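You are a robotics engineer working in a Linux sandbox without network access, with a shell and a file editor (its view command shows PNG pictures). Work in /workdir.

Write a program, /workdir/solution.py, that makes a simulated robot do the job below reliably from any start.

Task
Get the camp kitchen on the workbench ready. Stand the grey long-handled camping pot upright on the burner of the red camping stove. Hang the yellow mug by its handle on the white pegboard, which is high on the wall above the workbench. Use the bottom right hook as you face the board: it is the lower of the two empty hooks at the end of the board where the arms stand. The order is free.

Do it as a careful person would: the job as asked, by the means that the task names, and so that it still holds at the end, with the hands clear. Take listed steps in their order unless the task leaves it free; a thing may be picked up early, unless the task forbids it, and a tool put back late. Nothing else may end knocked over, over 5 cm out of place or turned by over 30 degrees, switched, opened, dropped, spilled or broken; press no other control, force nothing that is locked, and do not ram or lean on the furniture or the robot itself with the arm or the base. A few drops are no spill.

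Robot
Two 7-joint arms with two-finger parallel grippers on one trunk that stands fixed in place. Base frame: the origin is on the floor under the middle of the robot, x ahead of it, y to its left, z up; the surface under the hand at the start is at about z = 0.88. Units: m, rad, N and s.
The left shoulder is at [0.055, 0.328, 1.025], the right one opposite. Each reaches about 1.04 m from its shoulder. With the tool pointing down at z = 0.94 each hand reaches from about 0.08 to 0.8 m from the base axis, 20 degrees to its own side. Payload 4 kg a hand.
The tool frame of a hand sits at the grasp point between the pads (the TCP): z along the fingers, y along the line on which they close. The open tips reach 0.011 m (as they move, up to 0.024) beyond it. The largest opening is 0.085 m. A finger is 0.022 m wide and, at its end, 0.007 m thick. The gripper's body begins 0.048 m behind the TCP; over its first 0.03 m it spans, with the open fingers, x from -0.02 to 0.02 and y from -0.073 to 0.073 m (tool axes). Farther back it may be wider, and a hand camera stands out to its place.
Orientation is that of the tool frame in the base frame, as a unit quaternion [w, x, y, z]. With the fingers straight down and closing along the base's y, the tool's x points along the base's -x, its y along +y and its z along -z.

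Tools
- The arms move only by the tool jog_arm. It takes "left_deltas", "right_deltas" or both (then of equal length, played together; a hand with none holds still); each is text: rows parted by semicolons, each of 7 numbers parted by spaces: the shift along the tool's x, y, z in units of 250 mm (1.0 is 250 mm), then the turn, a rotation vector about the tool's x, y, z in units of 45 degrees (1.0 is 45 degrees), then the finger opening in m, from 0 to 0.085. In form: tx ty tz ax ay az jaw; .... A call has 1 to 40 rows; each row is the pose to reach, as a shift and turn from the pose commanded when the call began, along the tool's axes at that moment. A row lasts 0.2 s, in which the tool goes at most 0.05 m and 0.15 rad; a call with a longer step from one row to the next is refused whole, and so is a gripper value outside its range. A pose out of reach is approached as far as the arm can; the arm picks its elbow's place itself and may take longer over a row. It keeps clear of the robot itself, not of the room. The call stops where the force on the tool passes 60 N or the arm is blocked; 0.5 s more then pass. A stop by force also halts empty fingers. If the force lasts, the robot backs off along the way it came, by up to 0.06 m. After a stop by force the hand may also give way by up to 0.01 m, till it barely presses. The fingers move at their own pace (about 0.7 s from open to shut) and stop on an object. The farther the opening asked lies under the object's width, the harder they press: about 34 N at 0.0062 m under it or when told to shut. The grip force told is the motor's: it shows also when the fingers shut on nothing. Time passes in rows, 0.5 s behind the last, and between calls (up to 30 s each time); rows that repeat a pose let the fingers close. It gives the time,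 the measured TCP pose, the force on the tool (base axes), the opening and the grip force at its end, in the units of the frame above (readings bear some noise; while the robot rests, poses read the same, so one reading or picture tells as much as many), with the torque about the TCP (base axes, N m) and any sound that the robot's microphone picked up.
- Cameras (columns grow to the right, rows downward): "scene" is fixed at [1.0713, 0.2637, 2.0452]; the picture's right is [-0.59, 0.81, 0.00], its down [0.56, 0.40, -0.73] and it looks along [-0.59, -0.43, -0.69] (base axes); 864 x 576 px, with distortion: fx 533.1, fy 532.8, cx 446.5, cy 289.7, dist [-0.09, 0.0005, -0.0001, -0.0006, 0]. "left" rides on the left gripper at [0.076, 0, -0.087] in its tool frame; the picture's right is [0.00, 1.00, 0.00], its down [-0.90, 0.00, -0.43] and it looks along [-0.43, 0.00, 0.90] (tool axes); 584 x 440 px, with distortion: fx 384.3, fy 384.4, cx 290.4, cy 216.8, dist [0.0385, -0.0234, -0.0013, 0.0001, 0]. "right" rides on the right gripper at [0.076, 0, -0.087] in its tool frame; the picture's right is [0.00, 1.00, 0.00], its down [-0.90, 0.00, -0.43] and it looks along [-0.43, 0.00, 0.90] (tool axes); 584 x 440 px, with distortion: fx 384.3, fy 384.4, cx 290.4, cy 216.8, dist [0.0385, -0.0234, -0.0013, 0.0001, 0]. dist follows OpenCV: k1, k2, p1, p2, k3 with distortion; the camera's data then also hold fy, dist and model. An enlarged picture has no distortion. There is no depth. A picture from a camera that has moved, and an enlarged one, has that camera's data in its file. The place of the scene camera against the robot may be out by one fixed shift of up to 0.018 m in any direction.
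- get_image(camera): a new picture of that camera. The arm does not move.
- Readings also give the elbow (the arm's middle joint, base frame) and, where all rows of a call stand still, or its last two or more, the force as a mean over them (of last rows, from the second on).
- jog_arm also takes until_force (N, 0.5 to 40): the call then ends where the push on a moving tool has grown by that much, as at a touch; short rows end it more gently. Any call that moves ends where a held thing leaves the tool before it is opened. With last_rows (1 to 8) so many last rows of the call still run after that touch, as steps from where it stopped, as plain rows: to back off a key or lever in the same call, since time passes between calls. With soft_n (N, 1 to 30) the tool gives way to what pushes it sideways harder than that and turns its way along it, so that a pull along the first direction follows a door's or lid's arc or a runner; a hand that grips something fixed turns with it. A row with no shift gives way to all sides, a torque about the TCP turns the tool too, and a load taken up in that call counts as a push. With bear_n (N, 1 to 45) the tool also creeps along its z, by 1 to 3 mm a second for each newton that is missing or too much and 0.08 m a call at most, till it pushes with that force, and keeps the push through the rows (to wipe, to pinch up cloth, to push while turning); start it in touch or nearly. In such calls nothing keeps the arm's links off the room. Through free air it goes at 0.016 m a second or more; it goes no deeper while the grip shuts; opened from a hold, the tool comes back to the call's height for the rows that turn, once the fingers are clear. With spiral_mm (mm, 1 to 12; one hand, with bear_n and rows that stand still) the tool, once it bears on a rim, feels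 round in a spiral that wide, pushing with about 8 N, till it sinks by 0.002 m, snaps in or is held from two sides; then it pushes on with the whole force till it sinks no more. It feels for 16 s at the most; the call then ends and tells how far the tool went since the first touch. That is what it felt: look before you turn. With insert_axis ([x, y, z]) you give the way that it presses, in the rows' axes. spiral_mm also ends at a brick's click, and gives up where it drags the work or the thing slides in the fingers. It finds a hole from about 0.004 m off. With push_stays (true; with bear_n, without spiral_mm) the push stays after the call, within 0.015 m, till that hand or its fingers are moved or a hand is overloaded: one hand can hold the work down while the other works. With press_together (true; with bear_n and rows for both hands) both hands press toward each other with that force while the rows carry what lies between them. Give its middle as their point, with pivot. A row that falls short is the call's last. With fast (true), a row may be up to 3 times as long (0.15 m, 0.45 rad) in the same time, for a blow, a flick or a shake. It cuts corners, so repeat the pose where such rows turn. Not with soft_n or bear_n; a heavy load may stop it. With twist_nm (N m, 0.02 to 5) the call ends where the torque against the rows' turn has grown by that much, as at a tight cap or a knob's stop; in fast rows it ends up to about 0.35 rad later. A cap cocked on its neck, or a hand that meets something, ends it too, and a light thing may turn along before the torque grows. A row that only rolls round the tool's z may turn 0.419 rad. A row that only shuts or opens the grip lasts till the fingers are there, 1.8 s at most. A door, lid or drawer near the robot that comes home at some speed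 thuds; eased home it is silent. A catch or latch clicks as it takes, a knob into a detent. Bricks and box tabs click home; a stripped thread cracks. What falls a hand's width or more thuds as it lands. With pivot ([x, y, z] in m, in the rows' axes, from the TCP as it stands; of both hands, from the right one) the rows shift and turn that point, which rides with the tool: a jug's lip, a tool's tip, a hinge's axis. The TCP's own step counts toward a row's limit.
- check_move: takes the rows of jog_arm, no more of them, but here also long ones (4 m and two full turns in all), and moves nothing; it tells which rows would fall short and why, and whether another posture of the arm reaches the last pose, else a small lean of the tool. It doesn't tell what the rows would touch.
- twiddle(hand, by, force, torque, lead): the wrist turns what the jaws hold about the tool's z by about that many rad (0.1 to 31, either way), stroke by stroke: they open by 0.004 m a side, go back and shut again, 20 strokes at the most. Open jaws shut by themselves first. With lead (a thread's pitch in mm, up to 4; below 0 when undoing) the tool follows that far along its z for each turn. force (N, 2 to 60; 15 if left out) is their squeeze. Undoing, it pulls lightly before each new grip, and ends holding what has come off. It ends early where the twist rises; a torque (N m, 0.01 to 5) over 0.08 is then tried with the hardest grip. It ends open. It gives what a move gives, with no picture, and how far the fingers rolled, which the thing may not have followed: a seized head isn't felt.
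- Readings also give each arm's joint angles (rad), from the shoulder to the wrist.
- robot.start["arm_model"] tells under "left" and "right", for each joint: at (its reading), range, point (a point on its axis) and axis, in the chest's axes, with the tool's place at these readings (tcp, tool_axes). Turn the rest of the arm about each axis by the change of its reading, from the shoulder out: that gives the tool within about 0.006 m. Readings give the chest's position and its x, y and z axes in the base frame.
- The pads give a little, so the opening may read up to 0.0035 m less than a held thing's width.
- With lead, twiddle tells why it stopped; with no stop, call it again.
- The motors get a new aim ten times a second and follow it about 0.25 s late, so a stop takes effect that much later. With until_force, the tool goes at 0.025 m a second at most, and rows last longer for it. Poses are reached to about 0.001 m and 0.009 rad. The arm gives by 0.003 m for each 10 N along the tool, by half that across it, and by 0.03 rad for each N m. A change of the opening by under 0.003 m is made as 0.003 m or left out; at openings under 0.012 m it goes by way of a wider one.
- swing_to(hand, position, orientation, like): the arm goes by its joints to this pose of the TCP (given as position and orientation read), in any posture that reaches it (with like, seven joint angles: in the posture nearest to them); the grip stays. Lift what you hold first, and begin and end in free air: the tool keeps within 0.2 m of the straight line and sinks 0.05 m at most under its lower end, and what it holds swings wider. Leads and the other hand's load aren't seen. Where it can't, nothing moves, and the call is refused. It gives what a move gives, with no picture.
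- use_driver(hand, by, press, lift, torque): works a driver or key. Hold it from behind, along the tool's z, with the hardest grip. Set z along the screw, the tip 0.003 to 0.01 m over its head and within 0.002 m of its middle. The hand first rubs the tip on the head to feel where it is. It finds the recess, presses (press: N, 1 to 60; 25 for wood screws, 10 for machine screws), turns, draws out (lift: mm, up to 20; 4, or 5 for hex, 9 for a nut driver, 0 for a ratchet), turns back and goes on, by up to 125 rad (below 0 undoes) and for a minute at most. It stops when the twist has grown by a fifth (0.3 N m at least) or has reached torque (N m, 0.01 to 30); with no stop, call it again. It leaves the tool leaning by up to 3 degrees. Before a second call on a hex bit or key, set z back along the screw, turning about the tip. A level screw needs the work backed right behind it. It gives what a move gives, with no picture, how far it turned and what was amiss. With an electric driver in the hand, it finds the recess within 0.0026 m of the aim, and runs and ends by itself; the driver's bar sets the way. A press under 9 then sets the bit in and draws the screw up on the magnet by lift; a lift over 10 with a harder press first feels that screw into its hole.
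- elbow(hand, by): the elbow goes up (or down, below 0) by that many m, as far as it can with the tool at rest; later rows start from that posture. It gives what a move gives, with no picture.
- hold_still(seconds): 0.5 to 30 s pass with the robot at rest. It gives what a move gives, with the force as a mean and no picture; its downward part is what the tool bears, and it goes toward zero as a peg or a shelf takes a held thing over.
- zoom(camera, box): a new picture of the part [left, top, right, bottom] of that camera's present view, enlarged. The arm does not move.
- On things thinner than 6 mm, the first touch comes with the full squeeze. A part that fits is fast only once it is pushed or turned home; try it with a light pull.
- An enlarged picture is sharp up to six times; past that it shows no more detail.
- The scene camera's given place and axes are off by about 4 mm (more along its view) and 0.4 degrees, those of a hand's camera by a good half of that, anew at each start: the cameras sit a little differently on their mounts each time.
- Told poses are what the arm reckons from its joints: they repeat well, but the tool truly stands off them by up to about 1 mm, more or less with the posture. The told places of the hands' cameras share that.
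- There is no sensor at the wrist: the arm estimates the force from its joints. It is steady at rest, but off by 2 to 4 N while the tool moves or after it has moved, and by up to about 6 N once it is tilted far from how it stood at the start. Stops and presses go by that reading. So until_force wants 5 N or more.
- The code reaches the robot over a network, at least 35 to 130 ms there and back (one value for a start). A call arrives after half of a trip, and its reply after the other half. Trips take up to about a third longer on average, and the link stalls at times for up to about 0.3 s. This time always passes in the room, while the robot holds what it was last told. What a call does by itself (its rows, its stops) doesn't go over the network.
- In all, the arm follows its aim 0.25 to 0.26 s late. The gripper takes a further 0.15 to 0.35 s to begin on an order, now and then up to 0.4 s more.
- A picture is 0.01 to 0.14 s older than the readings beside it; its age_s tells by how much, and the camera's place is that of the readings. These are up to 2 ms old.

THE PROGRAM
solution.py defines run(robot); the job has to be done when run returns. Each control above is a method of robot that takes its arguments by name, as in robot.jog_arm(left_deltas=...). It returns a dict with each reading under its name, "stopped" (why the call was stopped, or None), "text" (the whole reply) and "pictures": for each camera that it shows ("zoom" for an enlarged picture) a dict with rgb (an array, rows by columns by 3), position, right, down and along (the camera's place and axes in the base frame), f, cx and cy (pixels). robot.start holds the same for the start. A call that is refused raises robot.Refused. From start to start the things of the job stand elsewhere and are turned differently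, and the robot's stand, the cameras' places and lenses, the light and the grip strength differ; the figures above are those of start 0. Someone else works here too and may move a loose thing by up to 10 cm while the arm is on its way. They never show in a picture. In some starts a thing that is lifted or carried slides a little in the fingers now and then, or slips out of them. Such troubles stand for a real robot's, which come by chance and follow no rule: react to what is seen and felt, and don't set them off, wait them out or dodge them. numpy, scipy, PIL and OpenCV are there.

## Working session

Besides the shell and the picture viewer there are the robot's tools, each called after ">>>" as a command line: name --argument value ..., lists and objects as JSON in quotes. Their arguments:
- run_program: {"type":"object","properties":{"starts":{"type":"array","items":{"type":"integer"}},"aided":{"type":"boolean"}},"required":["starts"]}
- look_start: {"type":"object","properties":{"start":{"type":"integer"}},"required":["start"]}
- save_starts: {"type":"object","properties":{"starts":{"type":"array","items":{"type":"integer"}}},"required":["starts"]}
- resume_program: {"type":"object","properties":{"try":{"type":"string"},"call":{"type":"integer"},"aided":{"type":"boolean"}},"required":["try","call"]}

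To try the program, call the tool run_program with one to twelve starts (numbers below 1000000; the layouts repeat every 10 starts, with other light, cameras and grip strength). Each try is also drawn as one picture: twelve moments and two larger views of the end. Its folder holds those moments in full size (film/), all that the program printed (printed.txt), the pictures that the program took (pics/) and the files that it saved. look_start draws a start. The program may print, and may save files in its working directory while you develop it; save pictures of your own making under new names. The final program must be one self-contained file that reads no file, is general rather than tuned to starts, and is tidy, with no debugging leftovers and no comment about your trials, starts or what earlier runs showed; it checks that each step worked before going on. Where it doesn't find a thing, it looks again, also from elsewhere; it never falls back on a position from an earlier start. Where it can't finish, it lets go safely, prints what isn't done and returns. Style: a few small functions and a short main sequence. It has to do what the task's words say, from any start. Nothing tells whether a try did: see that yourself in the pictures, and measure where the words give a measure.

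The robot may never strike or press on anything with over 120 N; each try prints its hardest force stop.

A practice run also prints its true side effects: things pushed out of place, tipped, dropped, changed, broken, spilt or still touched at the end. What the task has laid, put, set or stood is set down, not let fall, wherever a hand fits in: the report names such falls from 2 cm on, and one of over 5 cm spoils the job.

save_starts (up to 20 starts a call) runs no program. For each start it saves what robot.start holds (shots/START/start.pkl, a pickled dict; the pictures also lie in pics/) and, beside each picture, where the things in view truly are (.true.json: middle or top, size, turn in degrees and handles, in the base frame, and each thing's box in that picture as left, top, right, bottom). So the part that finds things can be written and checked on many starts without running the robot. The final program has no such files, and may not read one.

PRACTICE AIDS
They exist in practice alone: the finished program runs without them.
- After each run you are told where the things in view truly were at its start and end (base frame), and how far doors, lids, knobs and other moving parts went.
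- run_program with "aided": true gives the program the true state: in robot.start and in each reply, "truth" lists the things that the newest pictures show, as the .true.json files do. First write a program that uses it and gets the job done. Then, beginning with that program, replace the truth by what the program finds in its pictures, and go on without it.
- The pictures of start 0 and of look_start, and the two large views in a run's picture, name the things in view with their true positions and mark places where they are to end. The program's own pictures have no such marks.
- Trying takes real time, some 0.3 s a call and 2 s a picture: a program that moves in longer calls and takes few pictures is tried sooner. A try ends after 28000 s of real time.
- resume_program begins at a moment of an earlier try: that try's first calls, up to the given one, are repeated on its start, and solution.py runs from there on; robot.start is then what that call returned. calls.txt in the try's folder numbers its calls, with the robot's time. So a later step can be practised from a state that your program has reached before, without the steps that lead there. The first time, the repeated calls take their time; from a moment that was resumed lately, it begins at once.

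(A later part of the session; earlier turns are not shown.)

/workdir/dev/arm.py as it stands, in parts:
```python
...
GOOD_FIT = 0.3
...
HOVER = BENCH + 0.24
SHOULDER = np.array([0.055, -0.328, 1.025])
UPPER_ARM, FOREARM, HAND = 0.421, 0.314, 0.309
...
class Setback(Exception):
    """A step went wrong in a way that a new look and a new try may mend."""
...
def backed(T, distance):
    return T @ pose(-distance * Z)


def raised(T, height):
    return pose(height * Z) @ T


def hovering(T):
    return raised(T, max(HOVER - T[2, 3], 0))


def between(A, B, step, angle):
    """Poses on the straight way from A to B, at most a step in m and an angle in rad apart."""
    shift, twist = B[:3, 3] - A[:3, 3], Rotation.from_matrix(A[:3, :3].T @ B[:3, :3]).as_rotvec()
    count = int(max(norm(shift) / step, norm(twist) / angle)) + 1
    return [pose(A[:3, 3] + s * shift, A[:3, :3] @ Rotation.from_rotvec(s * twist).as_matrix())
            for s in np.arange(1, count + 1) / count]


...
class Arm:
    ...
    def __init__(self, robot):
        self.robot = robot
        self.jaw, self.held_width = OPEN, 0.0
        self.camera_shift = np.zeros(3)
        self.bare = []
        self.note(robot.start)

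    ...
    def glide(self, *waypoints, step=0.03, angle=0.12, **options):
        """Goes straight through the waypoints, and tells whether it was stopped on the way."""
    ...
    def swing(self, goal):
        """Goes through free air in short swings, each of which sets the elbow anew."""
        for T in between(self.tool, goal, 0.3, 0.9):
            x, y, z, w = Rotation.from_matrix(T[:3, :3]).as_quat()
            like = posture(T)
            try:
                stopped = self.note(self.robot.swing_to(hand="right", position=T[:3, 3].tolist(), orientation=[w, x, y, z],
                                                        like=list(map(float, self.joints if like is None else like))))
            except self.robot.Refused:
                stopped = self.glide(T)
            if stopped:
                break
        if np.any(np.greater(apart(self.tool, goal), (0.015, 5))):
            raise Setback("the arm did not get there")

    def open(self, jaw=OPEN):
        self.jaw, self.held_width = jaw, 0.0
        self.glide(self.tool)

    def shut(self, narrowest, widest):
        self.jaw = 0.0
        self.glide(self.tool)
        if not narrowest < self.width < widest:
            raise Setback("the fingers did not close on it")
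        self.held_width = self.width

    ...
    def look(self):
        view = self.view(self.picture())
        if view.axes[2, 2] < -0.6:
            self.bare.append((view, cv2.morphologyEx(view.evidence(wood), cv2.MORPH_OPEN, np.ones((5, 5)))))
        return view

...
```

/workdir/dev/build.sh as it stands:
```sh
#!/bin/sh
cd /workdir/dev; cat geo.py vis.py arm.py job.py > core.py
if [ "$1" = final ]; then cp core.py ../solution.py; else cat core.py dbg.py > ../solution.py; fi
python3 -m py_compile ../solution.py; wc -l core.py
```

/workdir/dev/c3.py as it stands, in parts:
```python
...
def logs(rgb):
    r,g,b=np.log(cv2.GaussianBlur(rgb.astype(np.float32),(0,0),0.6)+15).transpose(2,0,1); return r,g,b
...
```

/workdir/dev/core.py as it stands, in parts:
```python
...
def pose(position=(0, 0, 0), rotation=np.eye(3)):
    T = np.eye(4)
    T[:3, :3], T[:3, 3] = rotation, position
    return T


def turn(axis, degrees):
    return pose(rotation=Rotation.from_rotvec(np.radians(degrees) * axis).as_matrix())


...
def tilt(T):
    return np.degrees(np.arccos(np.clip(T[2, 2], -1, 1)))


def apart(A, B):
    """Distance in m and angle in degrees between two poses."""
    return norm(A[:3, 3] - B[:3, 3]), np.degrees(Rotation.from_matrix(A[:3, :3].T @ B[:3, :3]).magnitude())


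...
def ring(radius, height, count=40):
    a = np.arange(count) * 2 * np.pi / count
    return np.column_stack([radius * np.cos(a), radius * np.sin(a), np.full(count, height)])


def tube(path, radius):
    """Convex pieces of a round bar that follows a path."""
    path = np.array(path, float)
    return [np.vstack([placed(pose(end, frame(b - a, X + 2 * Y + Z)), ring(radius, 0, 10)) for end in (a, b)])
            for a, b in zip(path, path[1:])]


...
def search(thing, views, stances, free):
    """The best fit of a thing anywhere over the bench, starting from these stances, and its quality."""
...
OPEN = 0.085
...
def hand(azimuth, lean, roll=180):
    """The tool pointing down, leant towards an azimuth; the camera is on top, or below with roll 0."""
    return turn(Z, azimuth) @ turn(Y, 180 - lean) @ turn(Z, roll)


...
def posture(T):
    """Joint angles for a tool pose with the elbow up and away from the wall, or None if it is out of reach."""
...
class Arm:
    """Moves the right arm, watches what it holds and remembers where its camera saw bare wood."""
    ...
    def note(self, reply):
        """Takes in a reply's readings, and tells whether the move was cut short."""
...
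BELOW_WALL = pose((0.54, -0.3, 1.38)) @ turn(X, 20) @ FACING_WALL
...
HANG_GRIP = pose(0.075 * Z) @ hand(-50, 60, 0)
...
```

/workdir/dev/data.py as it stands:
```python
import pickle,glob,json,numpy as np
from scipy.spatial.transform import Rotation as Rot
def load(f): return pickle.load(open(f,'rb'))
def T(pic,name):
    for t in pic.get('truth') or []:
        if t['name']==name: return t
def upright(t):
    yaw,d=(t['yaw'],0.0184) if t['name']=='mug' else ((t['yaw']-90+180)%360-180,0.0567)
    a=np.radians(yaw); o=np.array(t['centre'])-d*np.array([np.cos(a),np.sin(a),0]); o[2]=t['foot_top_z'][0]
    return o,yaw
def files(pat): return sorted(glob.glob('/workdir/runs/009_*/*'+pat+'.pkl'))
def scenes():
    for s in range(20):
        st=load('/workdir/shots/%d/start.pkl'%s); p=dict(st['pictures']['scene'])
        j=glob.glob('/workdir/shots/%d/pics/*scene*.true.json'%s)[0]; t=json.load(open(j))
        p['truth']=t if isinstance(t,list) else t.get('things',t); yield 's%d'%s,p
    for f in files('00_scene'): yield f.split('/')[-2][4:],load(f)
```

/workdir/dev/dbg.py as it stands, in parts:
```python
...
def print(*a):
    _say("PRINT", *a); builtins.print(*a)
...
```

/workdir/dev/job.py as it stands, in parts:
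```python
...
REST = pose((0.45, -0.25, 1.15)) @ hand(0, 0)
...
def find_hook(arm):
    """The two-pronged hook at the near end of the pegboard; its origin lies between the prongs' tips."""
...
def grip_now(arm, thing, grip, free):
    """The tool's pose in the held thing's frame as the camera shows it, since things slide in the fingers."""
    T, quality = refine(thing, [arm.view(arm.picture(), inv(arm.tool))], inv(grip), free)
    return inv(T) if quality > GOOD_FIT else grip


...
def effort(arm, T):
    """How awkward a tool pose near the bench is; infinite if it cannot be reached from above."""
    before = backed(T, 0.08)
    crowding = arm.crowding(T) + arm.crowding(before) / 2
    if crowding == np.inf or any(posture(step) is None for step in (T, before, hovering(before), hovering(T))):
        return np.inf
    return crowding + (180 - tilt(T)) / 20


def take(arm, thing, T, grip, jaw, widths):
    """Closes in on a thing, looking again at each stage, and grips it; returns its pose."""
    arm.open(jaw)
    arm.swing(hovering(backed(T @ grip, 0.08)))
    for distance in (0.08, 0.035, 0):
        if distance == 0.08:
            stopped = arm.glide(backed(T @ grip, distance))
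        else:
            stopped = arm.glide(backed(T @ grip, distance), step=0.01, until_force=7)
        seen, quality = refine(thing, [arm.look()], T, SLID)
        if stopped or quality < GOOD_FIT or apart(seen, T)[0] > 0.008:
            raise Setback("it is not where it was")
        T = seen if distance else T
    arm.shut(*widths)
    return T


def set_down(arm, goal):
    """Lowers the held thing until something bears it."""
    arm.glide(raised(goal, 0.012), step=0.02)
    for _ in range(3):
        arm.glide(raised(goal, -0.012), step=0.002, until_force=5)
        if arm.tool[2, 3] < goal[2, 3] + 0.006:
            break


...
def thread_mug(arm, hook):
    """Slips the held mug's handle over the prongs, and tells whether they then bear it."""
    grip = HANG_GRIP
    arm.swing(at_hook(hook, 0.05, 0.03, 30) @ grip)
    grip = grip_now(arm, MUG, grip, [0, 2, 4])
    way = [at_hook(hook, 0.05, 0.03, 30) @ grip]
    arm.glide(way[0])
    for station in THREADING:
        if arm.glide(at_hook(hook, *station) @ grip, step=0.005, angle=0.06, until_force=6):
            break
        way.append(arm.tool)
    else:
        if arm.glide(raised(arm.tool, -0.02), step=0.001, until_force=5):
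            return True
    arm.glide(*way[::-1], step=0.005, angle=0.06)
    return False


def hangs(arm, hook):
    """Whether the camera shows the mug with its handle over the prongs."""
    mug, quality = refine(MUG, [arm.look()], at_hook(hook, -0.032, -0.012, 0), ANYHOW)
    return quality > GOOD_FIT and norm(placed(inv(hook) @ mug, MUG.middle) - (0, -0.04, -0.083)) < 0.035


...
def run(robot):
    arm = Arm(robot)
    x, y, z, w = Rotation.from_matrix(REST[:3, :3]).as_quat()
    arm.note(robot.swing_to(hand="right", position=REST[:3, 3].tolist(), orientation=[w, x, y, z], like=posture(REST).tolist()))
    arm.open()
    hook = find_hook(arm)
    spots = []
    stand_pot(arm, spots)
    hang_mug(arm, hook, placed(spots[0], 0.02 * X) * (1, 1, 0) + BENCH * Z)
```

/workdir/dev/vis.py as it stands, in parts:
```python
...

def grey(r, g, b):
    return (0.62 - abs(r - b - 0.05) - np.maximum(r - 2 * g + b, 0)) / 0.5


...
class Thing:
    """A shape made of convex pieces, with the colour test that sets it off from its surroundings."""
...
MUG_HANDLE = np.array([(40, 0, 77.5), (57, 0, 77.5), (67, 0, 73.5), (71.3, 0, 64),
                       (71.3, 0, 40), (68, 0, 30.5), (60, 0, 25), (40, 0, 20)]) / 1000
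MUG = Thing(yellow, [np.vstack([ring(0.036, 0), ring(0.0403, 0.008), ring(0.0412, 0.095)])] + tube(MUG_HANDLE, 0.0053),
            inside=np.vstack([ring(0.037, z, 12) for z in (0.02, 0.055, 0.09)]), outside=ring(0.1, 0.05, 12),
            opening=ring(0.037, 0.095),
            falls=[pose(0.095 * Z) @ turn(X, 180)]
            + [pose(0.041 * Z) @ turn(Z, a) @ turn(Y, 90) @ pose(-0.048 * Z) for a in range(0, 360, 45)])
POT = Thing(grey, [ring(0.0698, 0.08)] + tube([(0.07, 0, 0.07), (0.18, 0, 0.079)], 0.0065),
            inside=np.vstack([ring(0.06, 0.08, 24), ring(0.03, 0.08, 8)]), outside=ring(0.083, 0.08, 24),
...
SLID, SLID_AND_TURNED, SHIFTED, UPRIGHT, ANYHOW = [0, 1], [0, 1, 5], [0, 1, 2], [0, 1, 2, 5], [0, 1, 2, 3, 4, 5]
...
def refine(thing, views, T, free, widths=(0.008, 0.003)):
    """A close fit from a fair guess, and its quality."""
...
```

View /tmp/a.png

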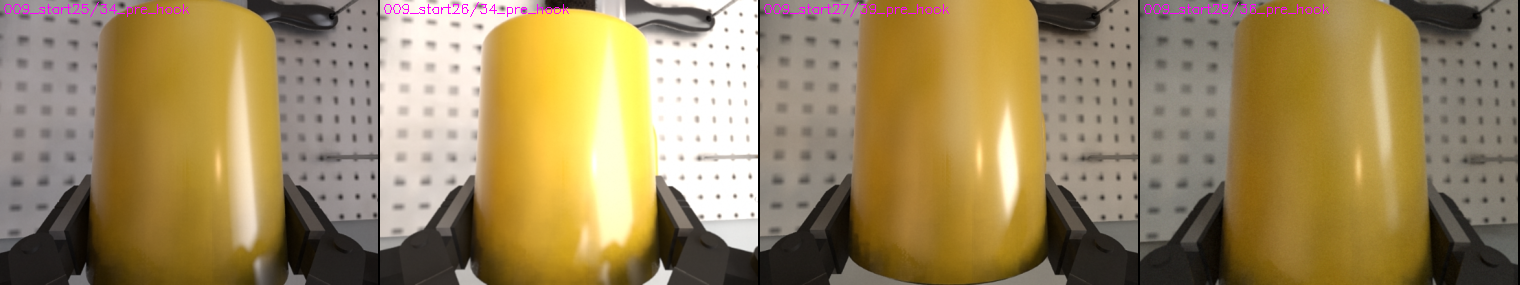

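```bash
cd /workdir/dev; python3 - <<'E'
s=open('vis.py').read()
s=s.replace('''def grey(r, g, b):''','''def warm(r, g, b):
    return (r - b - np.percentile(r - b, 20) - 0.08) / 0.1


def grey(r, g, b):''')
s=s.replace('''POT = Thing(grey,''','''MUG_BY_WALL = Thing(warm, [np.vstack([ring(0.0375, 0), ring(0.04, 0.008), ring(0.04, 0.095)])] + tube(MUG_HANDLE, 0.0053),
                    opening=MUG.opening)
POT = Thing(grey,''')
open('vis.py','w').write(s)

s=open('arm.py').read()
s=s.replace('''def hovering(T):
    return raised(T, max(HOVER - T[2, 3], 0))
''','''def hovering(T):
    """The pose lifted clear of the things on the bench, and drawn in a little if the arm's reach asks for that."""
    T = raised(T, max(HOVER - T[2, 3], 0))
    wrist = backed(T, HAND)[:3, 3] - SHOULDER
    excess = np.clip(1.15 * (norm(wrist) - 0.715), 0, 0.08)
    return pose(-excess * wrist * (1, 1, 0) / norm(wrist[:2])) @ T
''')
s=s.replace("between(self.tool, goal, 0.3, 0.9)","between(self.tool, goal, 0.25, np.inf)")
s=s.replace("        self.bare = []\n","        self.bare, self.blocked = [], []\n")
open('arm.py','w').write(s)

s=open('job.py').read()
s=s.replace('''    return crowding + (180 - tilt(T)) / 20
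''','''    from_wall_side = max(T[1, 2], 0)
    tried = sum(apart(T, other)[1] < 12 for other in arm.blocked)
    return crowding + (180 - tilt(T)) / 20 + 20 * from_wall_side + 5 * tried
''')
old=s[s.index("def take("):s.index("def set_down(")]
new='''def take(arm, thing, T, grip, jaw, widths):
    """Closes in on a thing, looking again at each stage, and grips it; returns its pose."""
    arm.open(jaw)
    arm.swing(hovering(backed(T @ grip, 0.08)))
    for distance in (0.08, 0.035, 0):
        stopped = arm.glide(backed(T @ grip, distance), step=0.01, until_force=7)
        seen, quality = refine(thing, [arm.look()], T, SLID)
        if quality < GOOD_FIT or apart(seen, T)[0] > 0.01:
            raise Setback("it is not where it was")
        if stopped:
            arm.blocked.append(T @ grip)
            raise Setback("something is in the hand's way")
        across = arm.tool[:3, 1]
        T = pose(across * (across @ (seen - T)[:3, 3])) @ T
    arm.shut(*widths)
    return T


'''
s=s.replace(old,new)
s=s.replace("    grip = grip_now(arm, MUG, grip, [0, 2, 4])\n    way","    grip = grip_now(arm, MUG_BY_WALL, grip, [0, 2, 4])\n    way")
s=s.replace("refine(MUG, [arm.look()], at_hook","refine(MUG_BY_WALL, [arm.look()], at_hook")
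old=s[s.index("    x, y, z, w = Rotation.from_matrix(REST"):s.index("    hook = find_hook(arm)\n    spots")]
s=s.replace(old,"    arm.swing(REST)\n")
open('job.py','w').write(s)
E
sh build.sh
cat > sm.sh <<'E'
#!/bin/sh
# summary of runs: setbacks, stops, refusals
for d in /workdir/runs/$1*; do echo "== $(basename $d) calls $(wc -l < $d/calls.txt)"; grep -n "PRINT\|Error\|REFUSED\|STOP\|$2" $d/log.txt | grep -v "set_down.*as much as" | sed 's/ F \[[^]]*\]//; s/ q \[[^]]*\]//; s/, /,/g; s/ w 0\./ w/; s/stopped in row//; s/(right hand)//; s/the force on the tool changed by as much as.*/touch/; s/it found no way.*//' | cut -c1-210; done
E
chmod +x sm.sh
```

```text
762 core.py
```

>>> run_program --starts '[1,5]' --aided true

```text
start 1: the program ran to its end; ended at 458 s after 184 calls; force stops 0; side effects: none; picture: runs/015_start1/film.png
truly, at the start (base frame, m): camping pot middle [0.424, -0.12, 0.923], turned 110.0 degrees; butane table stove trivet top [0.515, -0.41, 0.983], turned 180.0 degrees; mug middle [0.78, -0.139, 0.936], turned -90.0 degrees; bottom right pegboard hook top [0.632, -0.571, 1.553], turned 180.0 degrees; butane table stove knob middle [0.355, -0.271, 0.918], turned to 0.0 degrees (shut 0.0, open 180.0); butane canister middle [0.353, -0.41, 0.922], turned 180.0 degrees; butane table stove canister lock middle [0.333, -0.472, 0.936], slid to 0.0 (shut 0.0, open 0.016); butane table stove middle [0.47, -0.41, 0.931], turned 180.0 degrees; chalk drawer middle [0.384, -0.562, 1.278], slid to 0.0 (shut 0.0, open 0.105); felt pads drawer middle [0.281, -0.562, 1.278], slid to 0.0 (shut 0.0, open 0.105); eyelets drawer middle [0.384, -0.562, 1.346], slid to 0.0 (shut 0.0, open 0.105); rivets drawer middle [0.281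, -0.562, 1.346], slid to 0.0 (shut 0.0, open 0.105); empty seltzer can middle [0.58, -0.16, 0.941], turned -20.0 degrees; fuses drawer middle [0.384, -0.562, 1.414], slid to 0.0 (shut 0.0, open 0.105); cotters drawer middle [0.178, -0.562, 1.346], slid to 0.0 (shut 0.0, open 0.105); can crusher lever middle [0.731, -0.329, 1.231], turned to 88.0 degrees (shut 0.0, open 88.0)
truly, at the end (base frame, m): camping pot middle [0.472, -0.36, 1.026], turned -141.0 degrees; mug middle [0.407, -0.133, 0.928], turned 0.0 degrees; bottom right pegboard hook top [0.632, -0.571, 1.553], turned 180.0 degrees; butane table stove knob middle [0.355, -0.271, 0.918], turned to 0.0 degrees (shut 0.0, open 180.0); empty seltzer can middle [0.58, -0.08, 0.941], turned -90.0 degrees; empty seltzer can middle [0.58, -0.16, 0.941], turned -20.0 degrees; butane canister middle [0.353, -0.41, 0.922], turned 180.0 degrees; butane table stove middle [0.47, -0.41, 0.931], turned 180.0 degrees; butane table stove canister lock middle [0.333, -0.472, 0.936], slid to 0.0 (shut 0.0, open 0.016); can crusher ram middle [0.75, -0.25, 1.108], slid to 0.115 (shut 0.0, open 0.115)
truly, parts that move: butane table stove knob turns from 0 (shut) to 180 (open) degrees: 0 at the start, 0 to 0 on the way, 0 at the end; butane table stove canister lock slides from 0 (shut) to 16 (open) mm: 0 at the start, 0 to 0 on the way, 0 at the end; chalk drawer slides from 0 (shut) to 105 (open) mm: 0 at the start, 0 to 0 on the way, 0 at the end; felt pads drawer slides from 0 (shut) to 105 (open) mm: 0 at the start, 0 to 0 on the way, 0 at the end; eyelets drawer slides from 0 (shut) to 105 (open) mm: 0 at the start, 0 to 0 on the way, 0 at the end; rivets drawer slides from 0 (shut) to 105 (open) mm: 0 at the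 start, 0 to 0 on the way, 0 at the end; fuses drawer slides from 0 (shut) to 105 (open) mm: 0 at the start, 0 to 0 on the way, 0 at the end; cotters drawer slides from 0 (shut) to 105 (open) mm: 0 at the start, 0 to 0 on the way, 0 at the end
mug: the arm did not get there
mug: the arm did not get there
mug: the arm did not get there
mug: the arm did not get there
mug: the arm did not get there
mug: the arm did not get there
mug: the arm did not get there
mug: the arm did not get there
mug: the arm did not get there
mug: the arm did not get there
62, in run
    hang_mug(arm, hook, placed(spots[0], 0.02 * X) * (1, 1, 0) + BENCH * Z)
    ~~~~~~~~^^^^^^^^^^^^^^^^^^^^^^^^^^^^^^^^^^^^^^^^^^^^^^^^^^^^^^^^^^^^^^^
  File "solution.py", line 753, in hang_mug
    raise Setback("too many tries went wrong")
<run_path>.Setback: too many tries went wrong

start 5: the program ran to its end; ended at 228 s after 106 calls; force stops 0; side effects: none; picture: runs/015_start5/film.png
truly, at the start (base frame, m): camping pot middle [0.474, -0.22, 0.923], turned 110.0 degrees; butane table stove trivet top [0.565, -0.51, 0.983], turned 180.0 degrees; mug middle [0.83, -0.239, 0.936], turned -90.0 degrees; bottom right pegboard hook top [0.682, -0.671, 1.553], turned 180.0 degrees; butane table stove knob middle [0.405, -0.371, 0.918], turned to 0.0 degrees (shut 0.0, open 180.0); butane canister middle [0.403, -0.51, 0.922], turned 180.0 degrees; butane table stove canister lock middle [0.383, -0.572, 0.936], slid to 0.0 (shut 0.0, open 0.016); butane table stove middle [0.52, -0.51, 0.931], turned 180.0 degrees; empty seltzer can middle [0.63, -0.26, 0.941], turned -20.0 degrees; empty seltzer can middle [0.63, -0.18, 0.941], turned -90.0 degrees; felt pads drawer middle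 [0.331, -0.662, 1.278], slid to 0.0 (shut 0.0, open 0.105); chalk drawer middle [0.434, -0.662, 1.278], slid to 0.0 (shut 0.0, open 0.105); shims drawer middle [0.228, -0.662, 1.278], slid to 0.0 (shut 0.0, open 0.105); rivets drawer middle [0.331, -0.662, 1.346], slid to 0.0 (shut 0.0, open 0.105); eyelets drawer middle [0.434, -0.662, 1.346], slid to 0.0 (shut 0.0, open 0.105); cotters drawer middle [0.228, -0.662, 1.346], slid to 0.0 (shut 0.0, open 0.105)
truly, at the end (base frame, m): camping pot middle [0.53, -0.462, 1.026], turned -140.0 degrees; butane table stove trivet top [0.565, -0.51, 0.983], turned 180.0 degrees; mug middle [0.686, -0.666, 1.509], turned -176.0 degrees; bottom right pegboard hook top [0.682, -0.671, 1.553], turned 180.0 degrees; can crusher lever middle [0.781, -0.429, 1.231], turned to 88.0 degrees (shut 0.0, open 88.0); fuses drawer middle [0.434, -0.662, 1.414], slid to 0.0 (shut 0.0, open 0.105); eyelets drawer middle [0.434, -0.662, 1.346], slid to 0.0 (shut 0.0, open 0.105); can crusher ram middle [0.8, -0.35, 1.108], slid to 0.115 (shut 0.0, open 0.115); screws drawer middle [0.434, -0.662, 1.482], slid to 0.0 (shut 0.0, open 0.105); chalk drawer middle [0.434, -0.662, 1.278], slid to 0.0 (shut 0.0, open 0.105); braces drawer middle [0.434, -0.662, 1.55], slid to 0.0 (shut 0.0, open 0.105); wire nuts drawer middle [0.331, -0.662, 1.414], slid to 0.0 (shut 0.0, open 0.105); rivets drawer middle [0.331, -0.662, 1.346], slid to 0.0 (shut 0.0, open 0.105); anchors drawer middle [0.331, -0.662, 1.482], slid to 0.0 (shut 0.0, open 0.105); felt pads drawer middle [0.331, -0.662, 1.278], slid to 0.0 (shut 0.0, open 0.105); small nuts drawer middle [0.434, -0.662, 1.618], slid to 0.0 (shut 0.0, open 0.105)
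truly, parts that move: butane table stove knob turns from 0 (shut) to 180 (open) degrees: 0 at the start, 0 to 0 on the way, 0 at the end; butane table stove canister lock slides from 0 (shut) to 16 (open) mm: 0 at the start, 0 to 0 on the way, 0 at the end; felt pads drawer slides from 0 (shut) to 105 (open) mm: 0 at the start, 0 to 0 on the way, 0 at the end; chalk drawer slides from 0 (shut) to 105 (open) mm: 0 at the start, 0 to 0 on the way, 0 at the end; shims drawer slides from 0 (shut) to 105 (open) mm: 0 at the start, 0 to 0 on the way, 0 at the end; rivets drawer slides from 0 (shut) to 105 (open) mm: 0 at the start, 0 to 0 on the way, 0 at the end; eyelets drawer slides from 0 (shut) to 105 (open) mm: 0 at the start, 0 to 0 on the way, 0 at the end; cotters drawer slides from 0 (shut) to 105 (open) mm: 0 at the start, 0 to 0 on the way, 0 at the end
```

```bash
cd /workdir; dev/sm.sh 015 "plan_" | cut -c1-150 | head -40; sed -n '108,122p' runs/015_start1/log.txt | sed 's/, /,/g; s/ w 0\./ w/; s/pot\[[^]]*\] y[-0-9.]* t[0-9]* //; s/ F \[[^]]*\]//' | cut -c1-220
```

```text
== 015_start1 calls 172
3:   REFUSED swing_to ['find_hook','swing'] 
14:   REFUSED swing_to ['measure_hook','swing'] 
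35:plan_pot in move_pot -> (0.0554 -0.0403 0.0570 y-126 t180) (0.5147 -0.4112 0.9849 y130 t0)
73:plan_mug in hang_mug -> (0.0000 0.0000 0.0750 y130 t160) (0.3882 -0.1341 0.8800 y15 t0)
103:plan_mug in hang_mug -> (0.0000 0.0000 0.0750 y-50 t160) (0.3882 -0.1341 0.8800 y0 t0)
132:plan_mug in hang_mug -> (0.0000 0.0000 0.0750 y130 t120) None
134:   REFUSED swing_to ['take','swing'] 
136:PRINT mug: the arm did not get there
145:plan_mug in hang_mug -> (0.0000 0.0000 0.0750 y130 t120) None
147:   REFUSED swing_to ['take','swing'] 
149:PRINT mug: the arm did not get there
158:plan_mug in hang_mug -> (0.0000 0.0000 0.0750 y130 t120) None
160:   REFUSED swing_to ['take','swing'] 
162:PRINT mug: the arm did not get there
171:plan_mug in hang_mug -> (0.0000 0.0000 0.0750 y130 t120) None
173:   REFUSED swing_to ['take','swing'] 
175:PRINT mug: the arm did not get there
184:plan_mug in hang_mug -> (0.0000 0.0000 0.0750 y130 t120) None
186:   REFUSED swing_to ['take','swing'] 
188:PRINT mug: the arm did not get there
197:plan_mug in hang_mug -> (0.0000 0.0000 0.0750 y130 t120) None
199:   REFUSED swing_to ['take','swing'] 
201:PRINT mug: the arm did not get there
210:plan_mug in hang_mug -> (0.0000 0.0000 0.0750 y130 t120) None
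212:   REFUSED swing_to ['take','swing'] 
214:PRINT mug: the arm did not get there
223:plan_mug in hang_mug -> (0.0000 0.0000 0.0750 y130 t120) None
225:   REFUSED swing_to ['take','swing'] 
227:PRINT mug: the arm did not get there
236:plan_mug in hang_mug -> (0.0000 0.0000 0.0750 y130 t120) None
238:   REFUSED swing_to ['take','swing'] 
240:PRINT mug: the arm did not get there
249:plan_mug in hang_mug -> (0.0000 0.0000 0.0750 y130 t120) None
251:   REFUSED swing_to ['take','swing'] 
253:PRINT mug: the arm did not get there
== 015_start5 calls 104
3:   REFUSED swing_to ['find_hook','swing'] 
14:   REFUSED swing_to ['measure_hook','swing'] 
37:plan_pot in move_pot -> (0.0554 -0.0403 0.0570 y-126 t180) (0.5651 -0.5115 0.9827 y130 t0)
refine in take -> (0.3894 -0.1365 0.8781 y15 t0) 0.67
   #79 t182 take glide (0.3793 -0.1292 0.9858 y-35 t160) w0853 q [-1.3,-0.6,-1.6,1.9,-0.4,1.0,-0.8] mug[0.407,-0.131,0.928] y14.0 t0 
   #80 pic 30 take look mug[0.407,-0.131,0.928] y14.0 t0
refine in take -> (0.3892 -0.1361 0.8781 y15 t0) 0.51
   #81 t184 take glide (0.3886 -0.1363 0.9526 y-35 t160) w0853 q [-1.4,-0.6,-1.7,2.0,-0.4,0.9,-0.7] mug[0.407,-0.131,0.928] y14.0 t0 
   #82 pic 31 take look mug[0.407,-0.131,0.928] y14.0 t0
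refine in take -> (0.3892 -0.1359 0.8781 y15 t0) 0.63
   #83 t186 shut glide (0.3886 -0.1360 0.9531 y-35 t160) w0796 q [-1.4,-0.6,-1.7,2.0,-0.4,0.9,-0.7] mug[0.407,-0.131,0.928] y14.0 t0 
   #84 t188 carry_mug glide (0.3883 -0.1363 0.9727 y-35 t160) w0796 q [-1.4,-0.6,-1.6,1.9,-0.4,1.0,-0.7] mug[0.406,-0.132,0.947] y14.0 t0 
   #85 t190 carry_mug glide (0.3883 -0.1360 1.1211 y-35 t160) w0796 q [-1.3,-0.5,-1.4,1.6,-0.2,1.4,-0.8] mug[0.406,-0.131,1.095] y14.0 t0 
   #86 t191 carry_mug swing (0.3885 -0.1340 1.1196 y-50 t160) w0796 q [-1.4,-0.6,-1.5,1.5,-0.3,1.5,-1.0] mug[0.407,-0.134,1.094] y0.0 t0 
   #87 pic 32 carry_mug grip_now mug[0.407,-0.134,1.094] y0.0 t0
refine in grip_now -> (-0.0248 -0.0000 0.0698 y-52 t160) 0.64
   #88 t193 set_down glide (0.3869 -0.1330 0.9662 y-50 t160) w0796 q [-1.5,-0.7,-1.7,1.8,-0.4,1.1,-1.0] mug[0.406,-0.133,0.941] y-1.0 t0 
   #89 t196 set_down glide (0.3875 -0.1331 0.9535 y-50 t160) w0796 q [-1.5,-0.7,-1.7,1.9,-0.4,1.1,-1.0] mug[0.407,-0.133,0.928] y0.0 t0 STOP stopped in row 10 (right hand): the force on the tool changed by as much as was
```

```bash
cd /workdir; sed -n '1,5p;12,16p;128,136p' runs/015_start1/log.txt | sed 's/, /,/g; s/ w 0\./ w/; s/pot\[.*//; s/ F \[[^]]*\]//' | cut -c1-220; cat > dev/tj.py <<'E'
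import sys; sys.path.insert(0,'/workdir/dev')
from data import *
exec(open('/workdir/dev/core.py').read())
import re
np.set_printoptions(precision=2,suppress=True,linewidth=200)
def tile(ims,cols,w=480,out='/tmp/b.png'):
    ims=[cv2.resize(i,(w,w*3//4),interpolation=cv2.INTER_AREA) for i in ims]
    while len(ims)%cols: ims.append(ims[0]*0)
    cv2.imwrite(out,np.vstack([np.hstack(ims[i:i+cols]) for i in range(0,len(ims),cols)]))
class FakeArm(Arm):
    def __init__(s,d):
        s.jaw,s.held_width=OPEN,0; s.bare,s.blocked=[],[]; s.d=d
        m=re.search(r'refine in calibrate -> \((\S+) (\S+) (\S+)',open(d+'/log.txt').read())
        s.camera_shift=-np.array([float(x) for x in m.groups()])
    def at(s,n):
        s.p=load(glob.glob(s.d+'/%02d_*.pkl'%n)[0]); s.tool=pose(*s.p['tool']); s.width=s.p['width']; return s
    def picture(s,box=None): return s.p
    def upto(s,n):
        for f in sorted(glob.glob(s.d+'/*_look.pkl')):
            k=int(f.split('/')[-1].split('_')[0])
            if k<=n: s.at(k).look()
        return s
E
python3 - <<'E'
exec(open('/workdir/dev/tj.py').read())
for T in (pose((0.52, -0.25, 1.2)) @ hand(-60, 50, 0),BELOW_WALL,hovering(backed(pose((.388,-.133,.88))@HANG_GRIP,.08)),hovering(backed(pose((.388,-.133,.88))@turn(Z,-45)@HANG_GRIP,.08))): print(T[:3,3],posture(T))
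a=FakeArm('/workdir/runs/015_start1').upto(28)
print(len(a.bare))
ims=[]
for v,m in a.bare:
    im=np.uint8(np.clip(np.exp(np.dstack(v.logs[::-1]))-15,0,255)).copy(); im[m>0,0]=255; ims.append(im)
tile(ims[:4]+ims[6:9]+ims[9:11]+ims[-3:],4,380)
E
```

```text
   #1 t9 run swing (0.4502 -0.2499 1.1500 y0 t180) w0853 q [-2.1,-0.5,-1.6,1.3,-0.5,1.8,0.4] 
   #2 t15 find_hook swing (0.5201 -0.2496 1.1995 y120 t130) w0853 q [-1.7,-0.6,-1.7,1.3,0.2,1.3,1.9] 
   REFUSED swing_to ['find_hook','swing'] it found no way there; nothing moved
   #3 t18 swing glide (0.5400 -0.2989 1.3810 y28 t72) w0853 q [-1.8,-1.3,-1.0,1.6,0.0,0.6,0.7] 
   #4 pic 01 find_hook look 
   #8 pic 03 find_hook measure_hook 
   #9 pic 04 find_hook measure_hook 
   REFUSED swing_to ['measure_hook','swing'] it found no way there; nothing moved
   #10 t30 swing glide (0.5889 -0.4634 1.4860 y26 t63) w0853 q [-2.2,-1.1,-1.0,1.6,1.0,0.0,-0.2] 
   #11 pic 05 find_hook measure_hook 
recognise in locate -> (0.3881 -0.1337 0.8790 y0 t0) 0.70
   #95 t208 locate swing (0.3903 -0.1429 1.1333 y-80 t165) w0853 q [-1.7,-0.6,-1.6,1.3,-0.3,1.7,-1.4] 
   #96 pic 34 locate look 
recognise in locate -> (0.3875 -0.1338 0.8777 y1 t0) 0.69
plan_mug in hang_mug -> (0.0000 0.0000 0.0750 y130 t120) None
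   #97 t214 open glide (0.3903 -0.1429 1.1333 y-80 t165) w0853 q [-1.7,-0.6,-1.6,1.3,-0.3,1.7,-1.4] 
   REFUSED swing_to ['take','swing'] it found no way there; nothing moved
   #98 t220 swing glide (0.3466 -0.0895 1.1214 y156 t123) w0853 q [-1.7,-1.7,-0.1,1.7,-1.0,2.0,-3.1] 
PRINT mug: the arm did not get there
[ 0.52 -0.25  1.2 ] [-1.72 -0.64 -1.72  1.33  0.17  1.34  1.93]
[ 0.54 -0.3   1.38] [-1.65 -0.73 -1.74  1.64  1.28  1.11 -0.17]
[ 0.34 -0.08  1.12] [-1.12 -0.77 -1.83  1.55  0.3   1.45  1.45]
[ 0.39 -0.06  1.12] None
17
```

View /tmp/b.png

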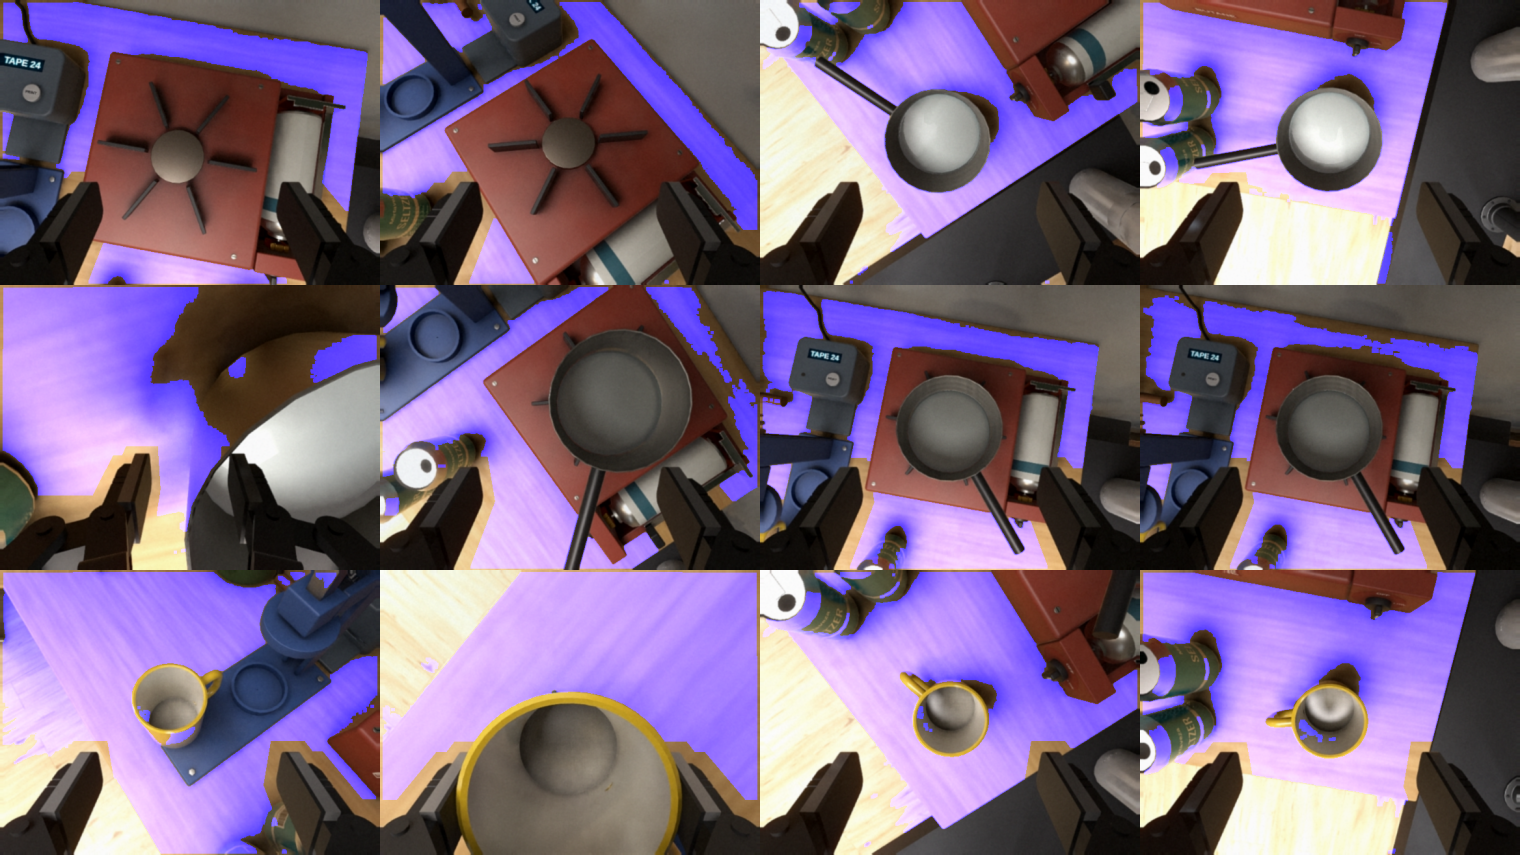

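```bash
cd /workdir; sed -n '94,100p' runs/015_start1/calls.txt; cat dev/core.py > solution.py; cat >> solution.py <<'E'

def run(robot):
    arm = Arm(robot)
    home, q0 = arm.tool, list(arm.joints)
    def sw(T, like):
        x, y, z, w = Rotation.from_matrix(T[:3, :3]).as_quat()
        kw = {} if like is None else dict(like=list(map(float, like)))
        try:
            r = robot.swing_to(hand="right", position=T[:3, 3].tolist(), orientation=[w, x, y, z], **kw)
            arm.note(r); return np.round(arm.joints, 1).tolist()
        except robot.Refused as e:
            return "no"
    out = open("probe.txt", "w")
    def case(name, start, sl, T, likes):
        for k, like in enumerate(likes):
            if sw(start, sl) == "no":
                sw(REST, posture(REST)); sw(start, sl)
            print(name, k, None if like is None else np.round(like, 1).tolist(), "from", np.round(arm.joints, 1).tolist(), "->", sw(T, like), file=out, flush=True)
    for yaw in (0, -15, -30):
        T = hovering(backed(pose((.388, -.133, .88)) @ turn(Z, yaw) @ HANG_GRIP, .08))
        case("hang%d" % yaw, home, q0, T, [posture(T), None] if yaw == 0 else [posture(T)])
    T = hovering(backed(pose((.388, -.133, .88)) @ HANG_GRIP, .08))
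    case("hangRest", REST, posture(REST), T, [posture(T)])
    A = pose((0.52, -0.25, 1.2)) @ hand(-60, 50, 0)
    p = posture(BELOW_WALL)
    case("wall", A, posture(A), BELOW_WALL, [p, None, p + (0, -.2, .3, 0, -.4, -.2, .2), p + (0, .2, -.2, 0, .1, .2, 0)])
    case("wallRest", REST, posture(REST), BELOW_WALL, [p])
E
```

```text
94 202.6 s get_image
95 208.0 s swing_to
96 208.1 s get_image
97 213.5 s jog_arm
98 219.5 s jog_arm
99 220.3 s jog_arm
100 221.1 s jog_arm
```

>>> resume_program --try "015_start1" --call 97

```text
start 1: the program ran to its end; ended at 262 s after 20 calls; force stops 0; side effects: none; picture: runs/016_start1/film.png
truly, at the start (base frame, m): camping pot middle [0.424, -0.12, 0.923], turned 110.0 degrees; butane table stove trivet top [0.515, -0.41, 0.983], turned 180.0 degrees; mug middle [0.78, -0.139, 0.936], turned -90.0 degrees; bottom right pegboard hook top [0.632, -0.571, 1.553], turned 180.0 degrees; butane table stove knob middle [0.355, -0.271, 0.918], turned to 0.0 degrees (shut 0.0, open 180.0); butane canister middle [0.353, -0.41, 0.922], turned 180.0 degrees; butane table stove canister lock middle [0.333, -0.472, 0.936], slid to 0.0 (shut 0.0, open 0.016); butane table stove middle [0.47, -0.41, 0.931], turned 180.0 degrees; chalk drawer middle [0.384, -0.562, 1.278], slid to 0.0 (shut 0.0, open 0.105); felt pads drawer middle [0.281, -0.562, 1.278], slid to 0.0 (shut 0.0, open 0.105); eyelets drawer middle [0.384, -0.562, 1.346], slid to 0.0 (shut 0.0, open 0.105); rivets drawer middle [0.281, -0.562, 1.346], slid to 0.0 (shut 0.0, open 0.105); empty seltzer can middle [0.58, -0.16, 0.941], turned -20.0 degrees; fuses drawer middle [0.384, -0.562, 1.414], slid to 0.0 (shut 0.0, open 0.105); cotters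 drawer middle [0.178, -0.562, 1.346], slid to 0.0 (shut 0.0, open 0.105); can crusher lever middle [0.731, -0.329, 1.231], turned to 88.0 degrees (shut 0.0, open 88.0)
truly, at the end (base frame, m): camping pot middle [0.473, -0.36, 1.026], turned -141.0 degrees; butane table stove trivet top [0.515, -0.41, 0.983], turned 180.0 degrees; mug middle [0.406, -0.133, 0.928], turned -1.0 degrees; bottom right pegboard hook top [0.632, -0.571, 1.553], turned 180.0 degrees; butane table stove knob middle [0.355, -0.271, 0.918], turned to 0.0 degrees (shut 0.0, open 180.0); empty seltzer can middle [0.58, -0.16, 0.941], turned -20.0 degrees; butane table stove middle [0.47, -0.41, 0.931], turned 180.0 degrees; empty seltzer can middle [0.58, -0.08, 0.941], turned -90.0 degrees; butane canister middle [0.353, -0.41, 0.922], turned 180.0 degrees; can crusher lever middle [0.731, -0.329, 1.231], turned to 88.0 degrees (shut 0.0, open 88.0); can crusher ram middle [0.75, -0.25, 1.108], slid to 0.115 (shut 0.0, open 0.115); butane table stove canister lock middle [0.333, -0.472, 0.936], slid to 0.0 (shut 0.0, open 0.016); chalk drawer middle [0.384, -0.562, 1.278], slid to 0.0 (shut 0.0, open 0.105); eyelets drawer middle [0.384, -0.562, 1.346], slid to 0.0 (shut 0.0, open 0.105); felt pads drawer middle [0.281, -0.562, 1.278], slid to 0.0 (shut 0.0, open 0.105); rivets drawer middle [0.281, -0.562, 1.346], slid to 0.0 (shut 0.0, open 0.105)
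truly, parts that move: butane table stove knob turns from 0 (shut) to 180 (open) degrees: 0 at the start, 0 to 0 on the way, 0 at the end; butane table stove canister lock slides from 0 (shut) to 16 (open) mm: 0 at the start, 0 to 0 on the way, 0 at the end; chalk drawer slides from 0 (shut) to 105 (open) mm: 0 at the start, 0 to 0 on the way, 0 at the end; felt pads drawer slides from 0 (shut) to 105 (open) mm: 0 at the start, 0 to 0 on the way, 0 at the end; eyelets drawer slides from 0 (shut) to 105 (open) mm: 0 at the start, 0 to 0 on the way, 0 at the end; rivets drawer slides from 0 (shut) to 105 (open) mm: 0 at the start, 0 to 0 on the way, 0 at the end; fuses drawer slides from 0 (shut) to 105 (open) mm: 0 at the start, 0 to 0 on the way, 0 at the end; cotters drawer slides from 0 (shut) to 105 (open) mm: 0 at the start, 0 to 0 on the way, 0 at the end
```

```bash
cd /workdir; cat runs/016_start1/probe.txt; cat runs/016_start1/printed.txt | tail -3
```

```text
hang0 0 [-1.1, -0.8, -1.8, 1.6, 0.3, 1.5, 1.4] from [-1.7, -0.6, -1.5, 1.3, -0.4, 1.8, -1.4] -> no
hang0 1 None from [-1.7, -0.6, -1.5, 1.3, -0.4, 1.8, -1.4] -> [1.9, 0.6, 0.9, 1.6, 0.6, 1.6, 1.2]
hang-15 0 [-1.4, -0.8, -2.0, 1.3, 0.3, 1.7, 1.4] from [-1.7, -0.6, -1.5, 1.3, -0.4, 1.8, -1.4] -> no
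hang-30 0 [-1.6, -0.9, -2.1, 1.0, 0.2, 2.0, 1.3] from [-1.7, -0.6, -1.5, 1.3, -0.4, 1.8, -1.4] -> [-1.7, -0.9, -2.0, 1.0, 0.2, 2.0, 1.4]
hangRest 0 [-1.1, -0.8, -1.8, 1.6, 0.3, 1.5, 1.4] from [-2.1, -0.5, -1.6, 1.3, -0.5, 1.8, 0.4] -> no
wall 0 [-1.6, -0.7, -1.7, 1.6, 1.3, 1.1, -0.2] from [-1.7, -0.6, -1.7, 1.3, 0.2, 1.3, 2.0] -> no
wall 1 None from [-1.7, -0.6, -1.7, 1.3, 0.2, 1.3, 2.0] -> no
wall 2 [-1.6, -0.9, -1.4, 1.6, 0.9, 0.9, 0.0] from [-1.7, -0.6, -1.7, 1.3, 0.2, 1.3, 2.0] -> no
wall 3 [-1.6, -0.5, -1.9, 1.6, 1.4, 1.3, -0.2] from [-1.7, -0.6, -1.7, 1.3, 0.2, 1.3, 2.0] -> no
wallRest 0 [-1.6, -0.7, -1.7, 1.6, 1.3, 1.1, -0.2] from [-2.1, -0.5, -1.6, 1.3, -0.5, 1.8, 0.4] -> no
```

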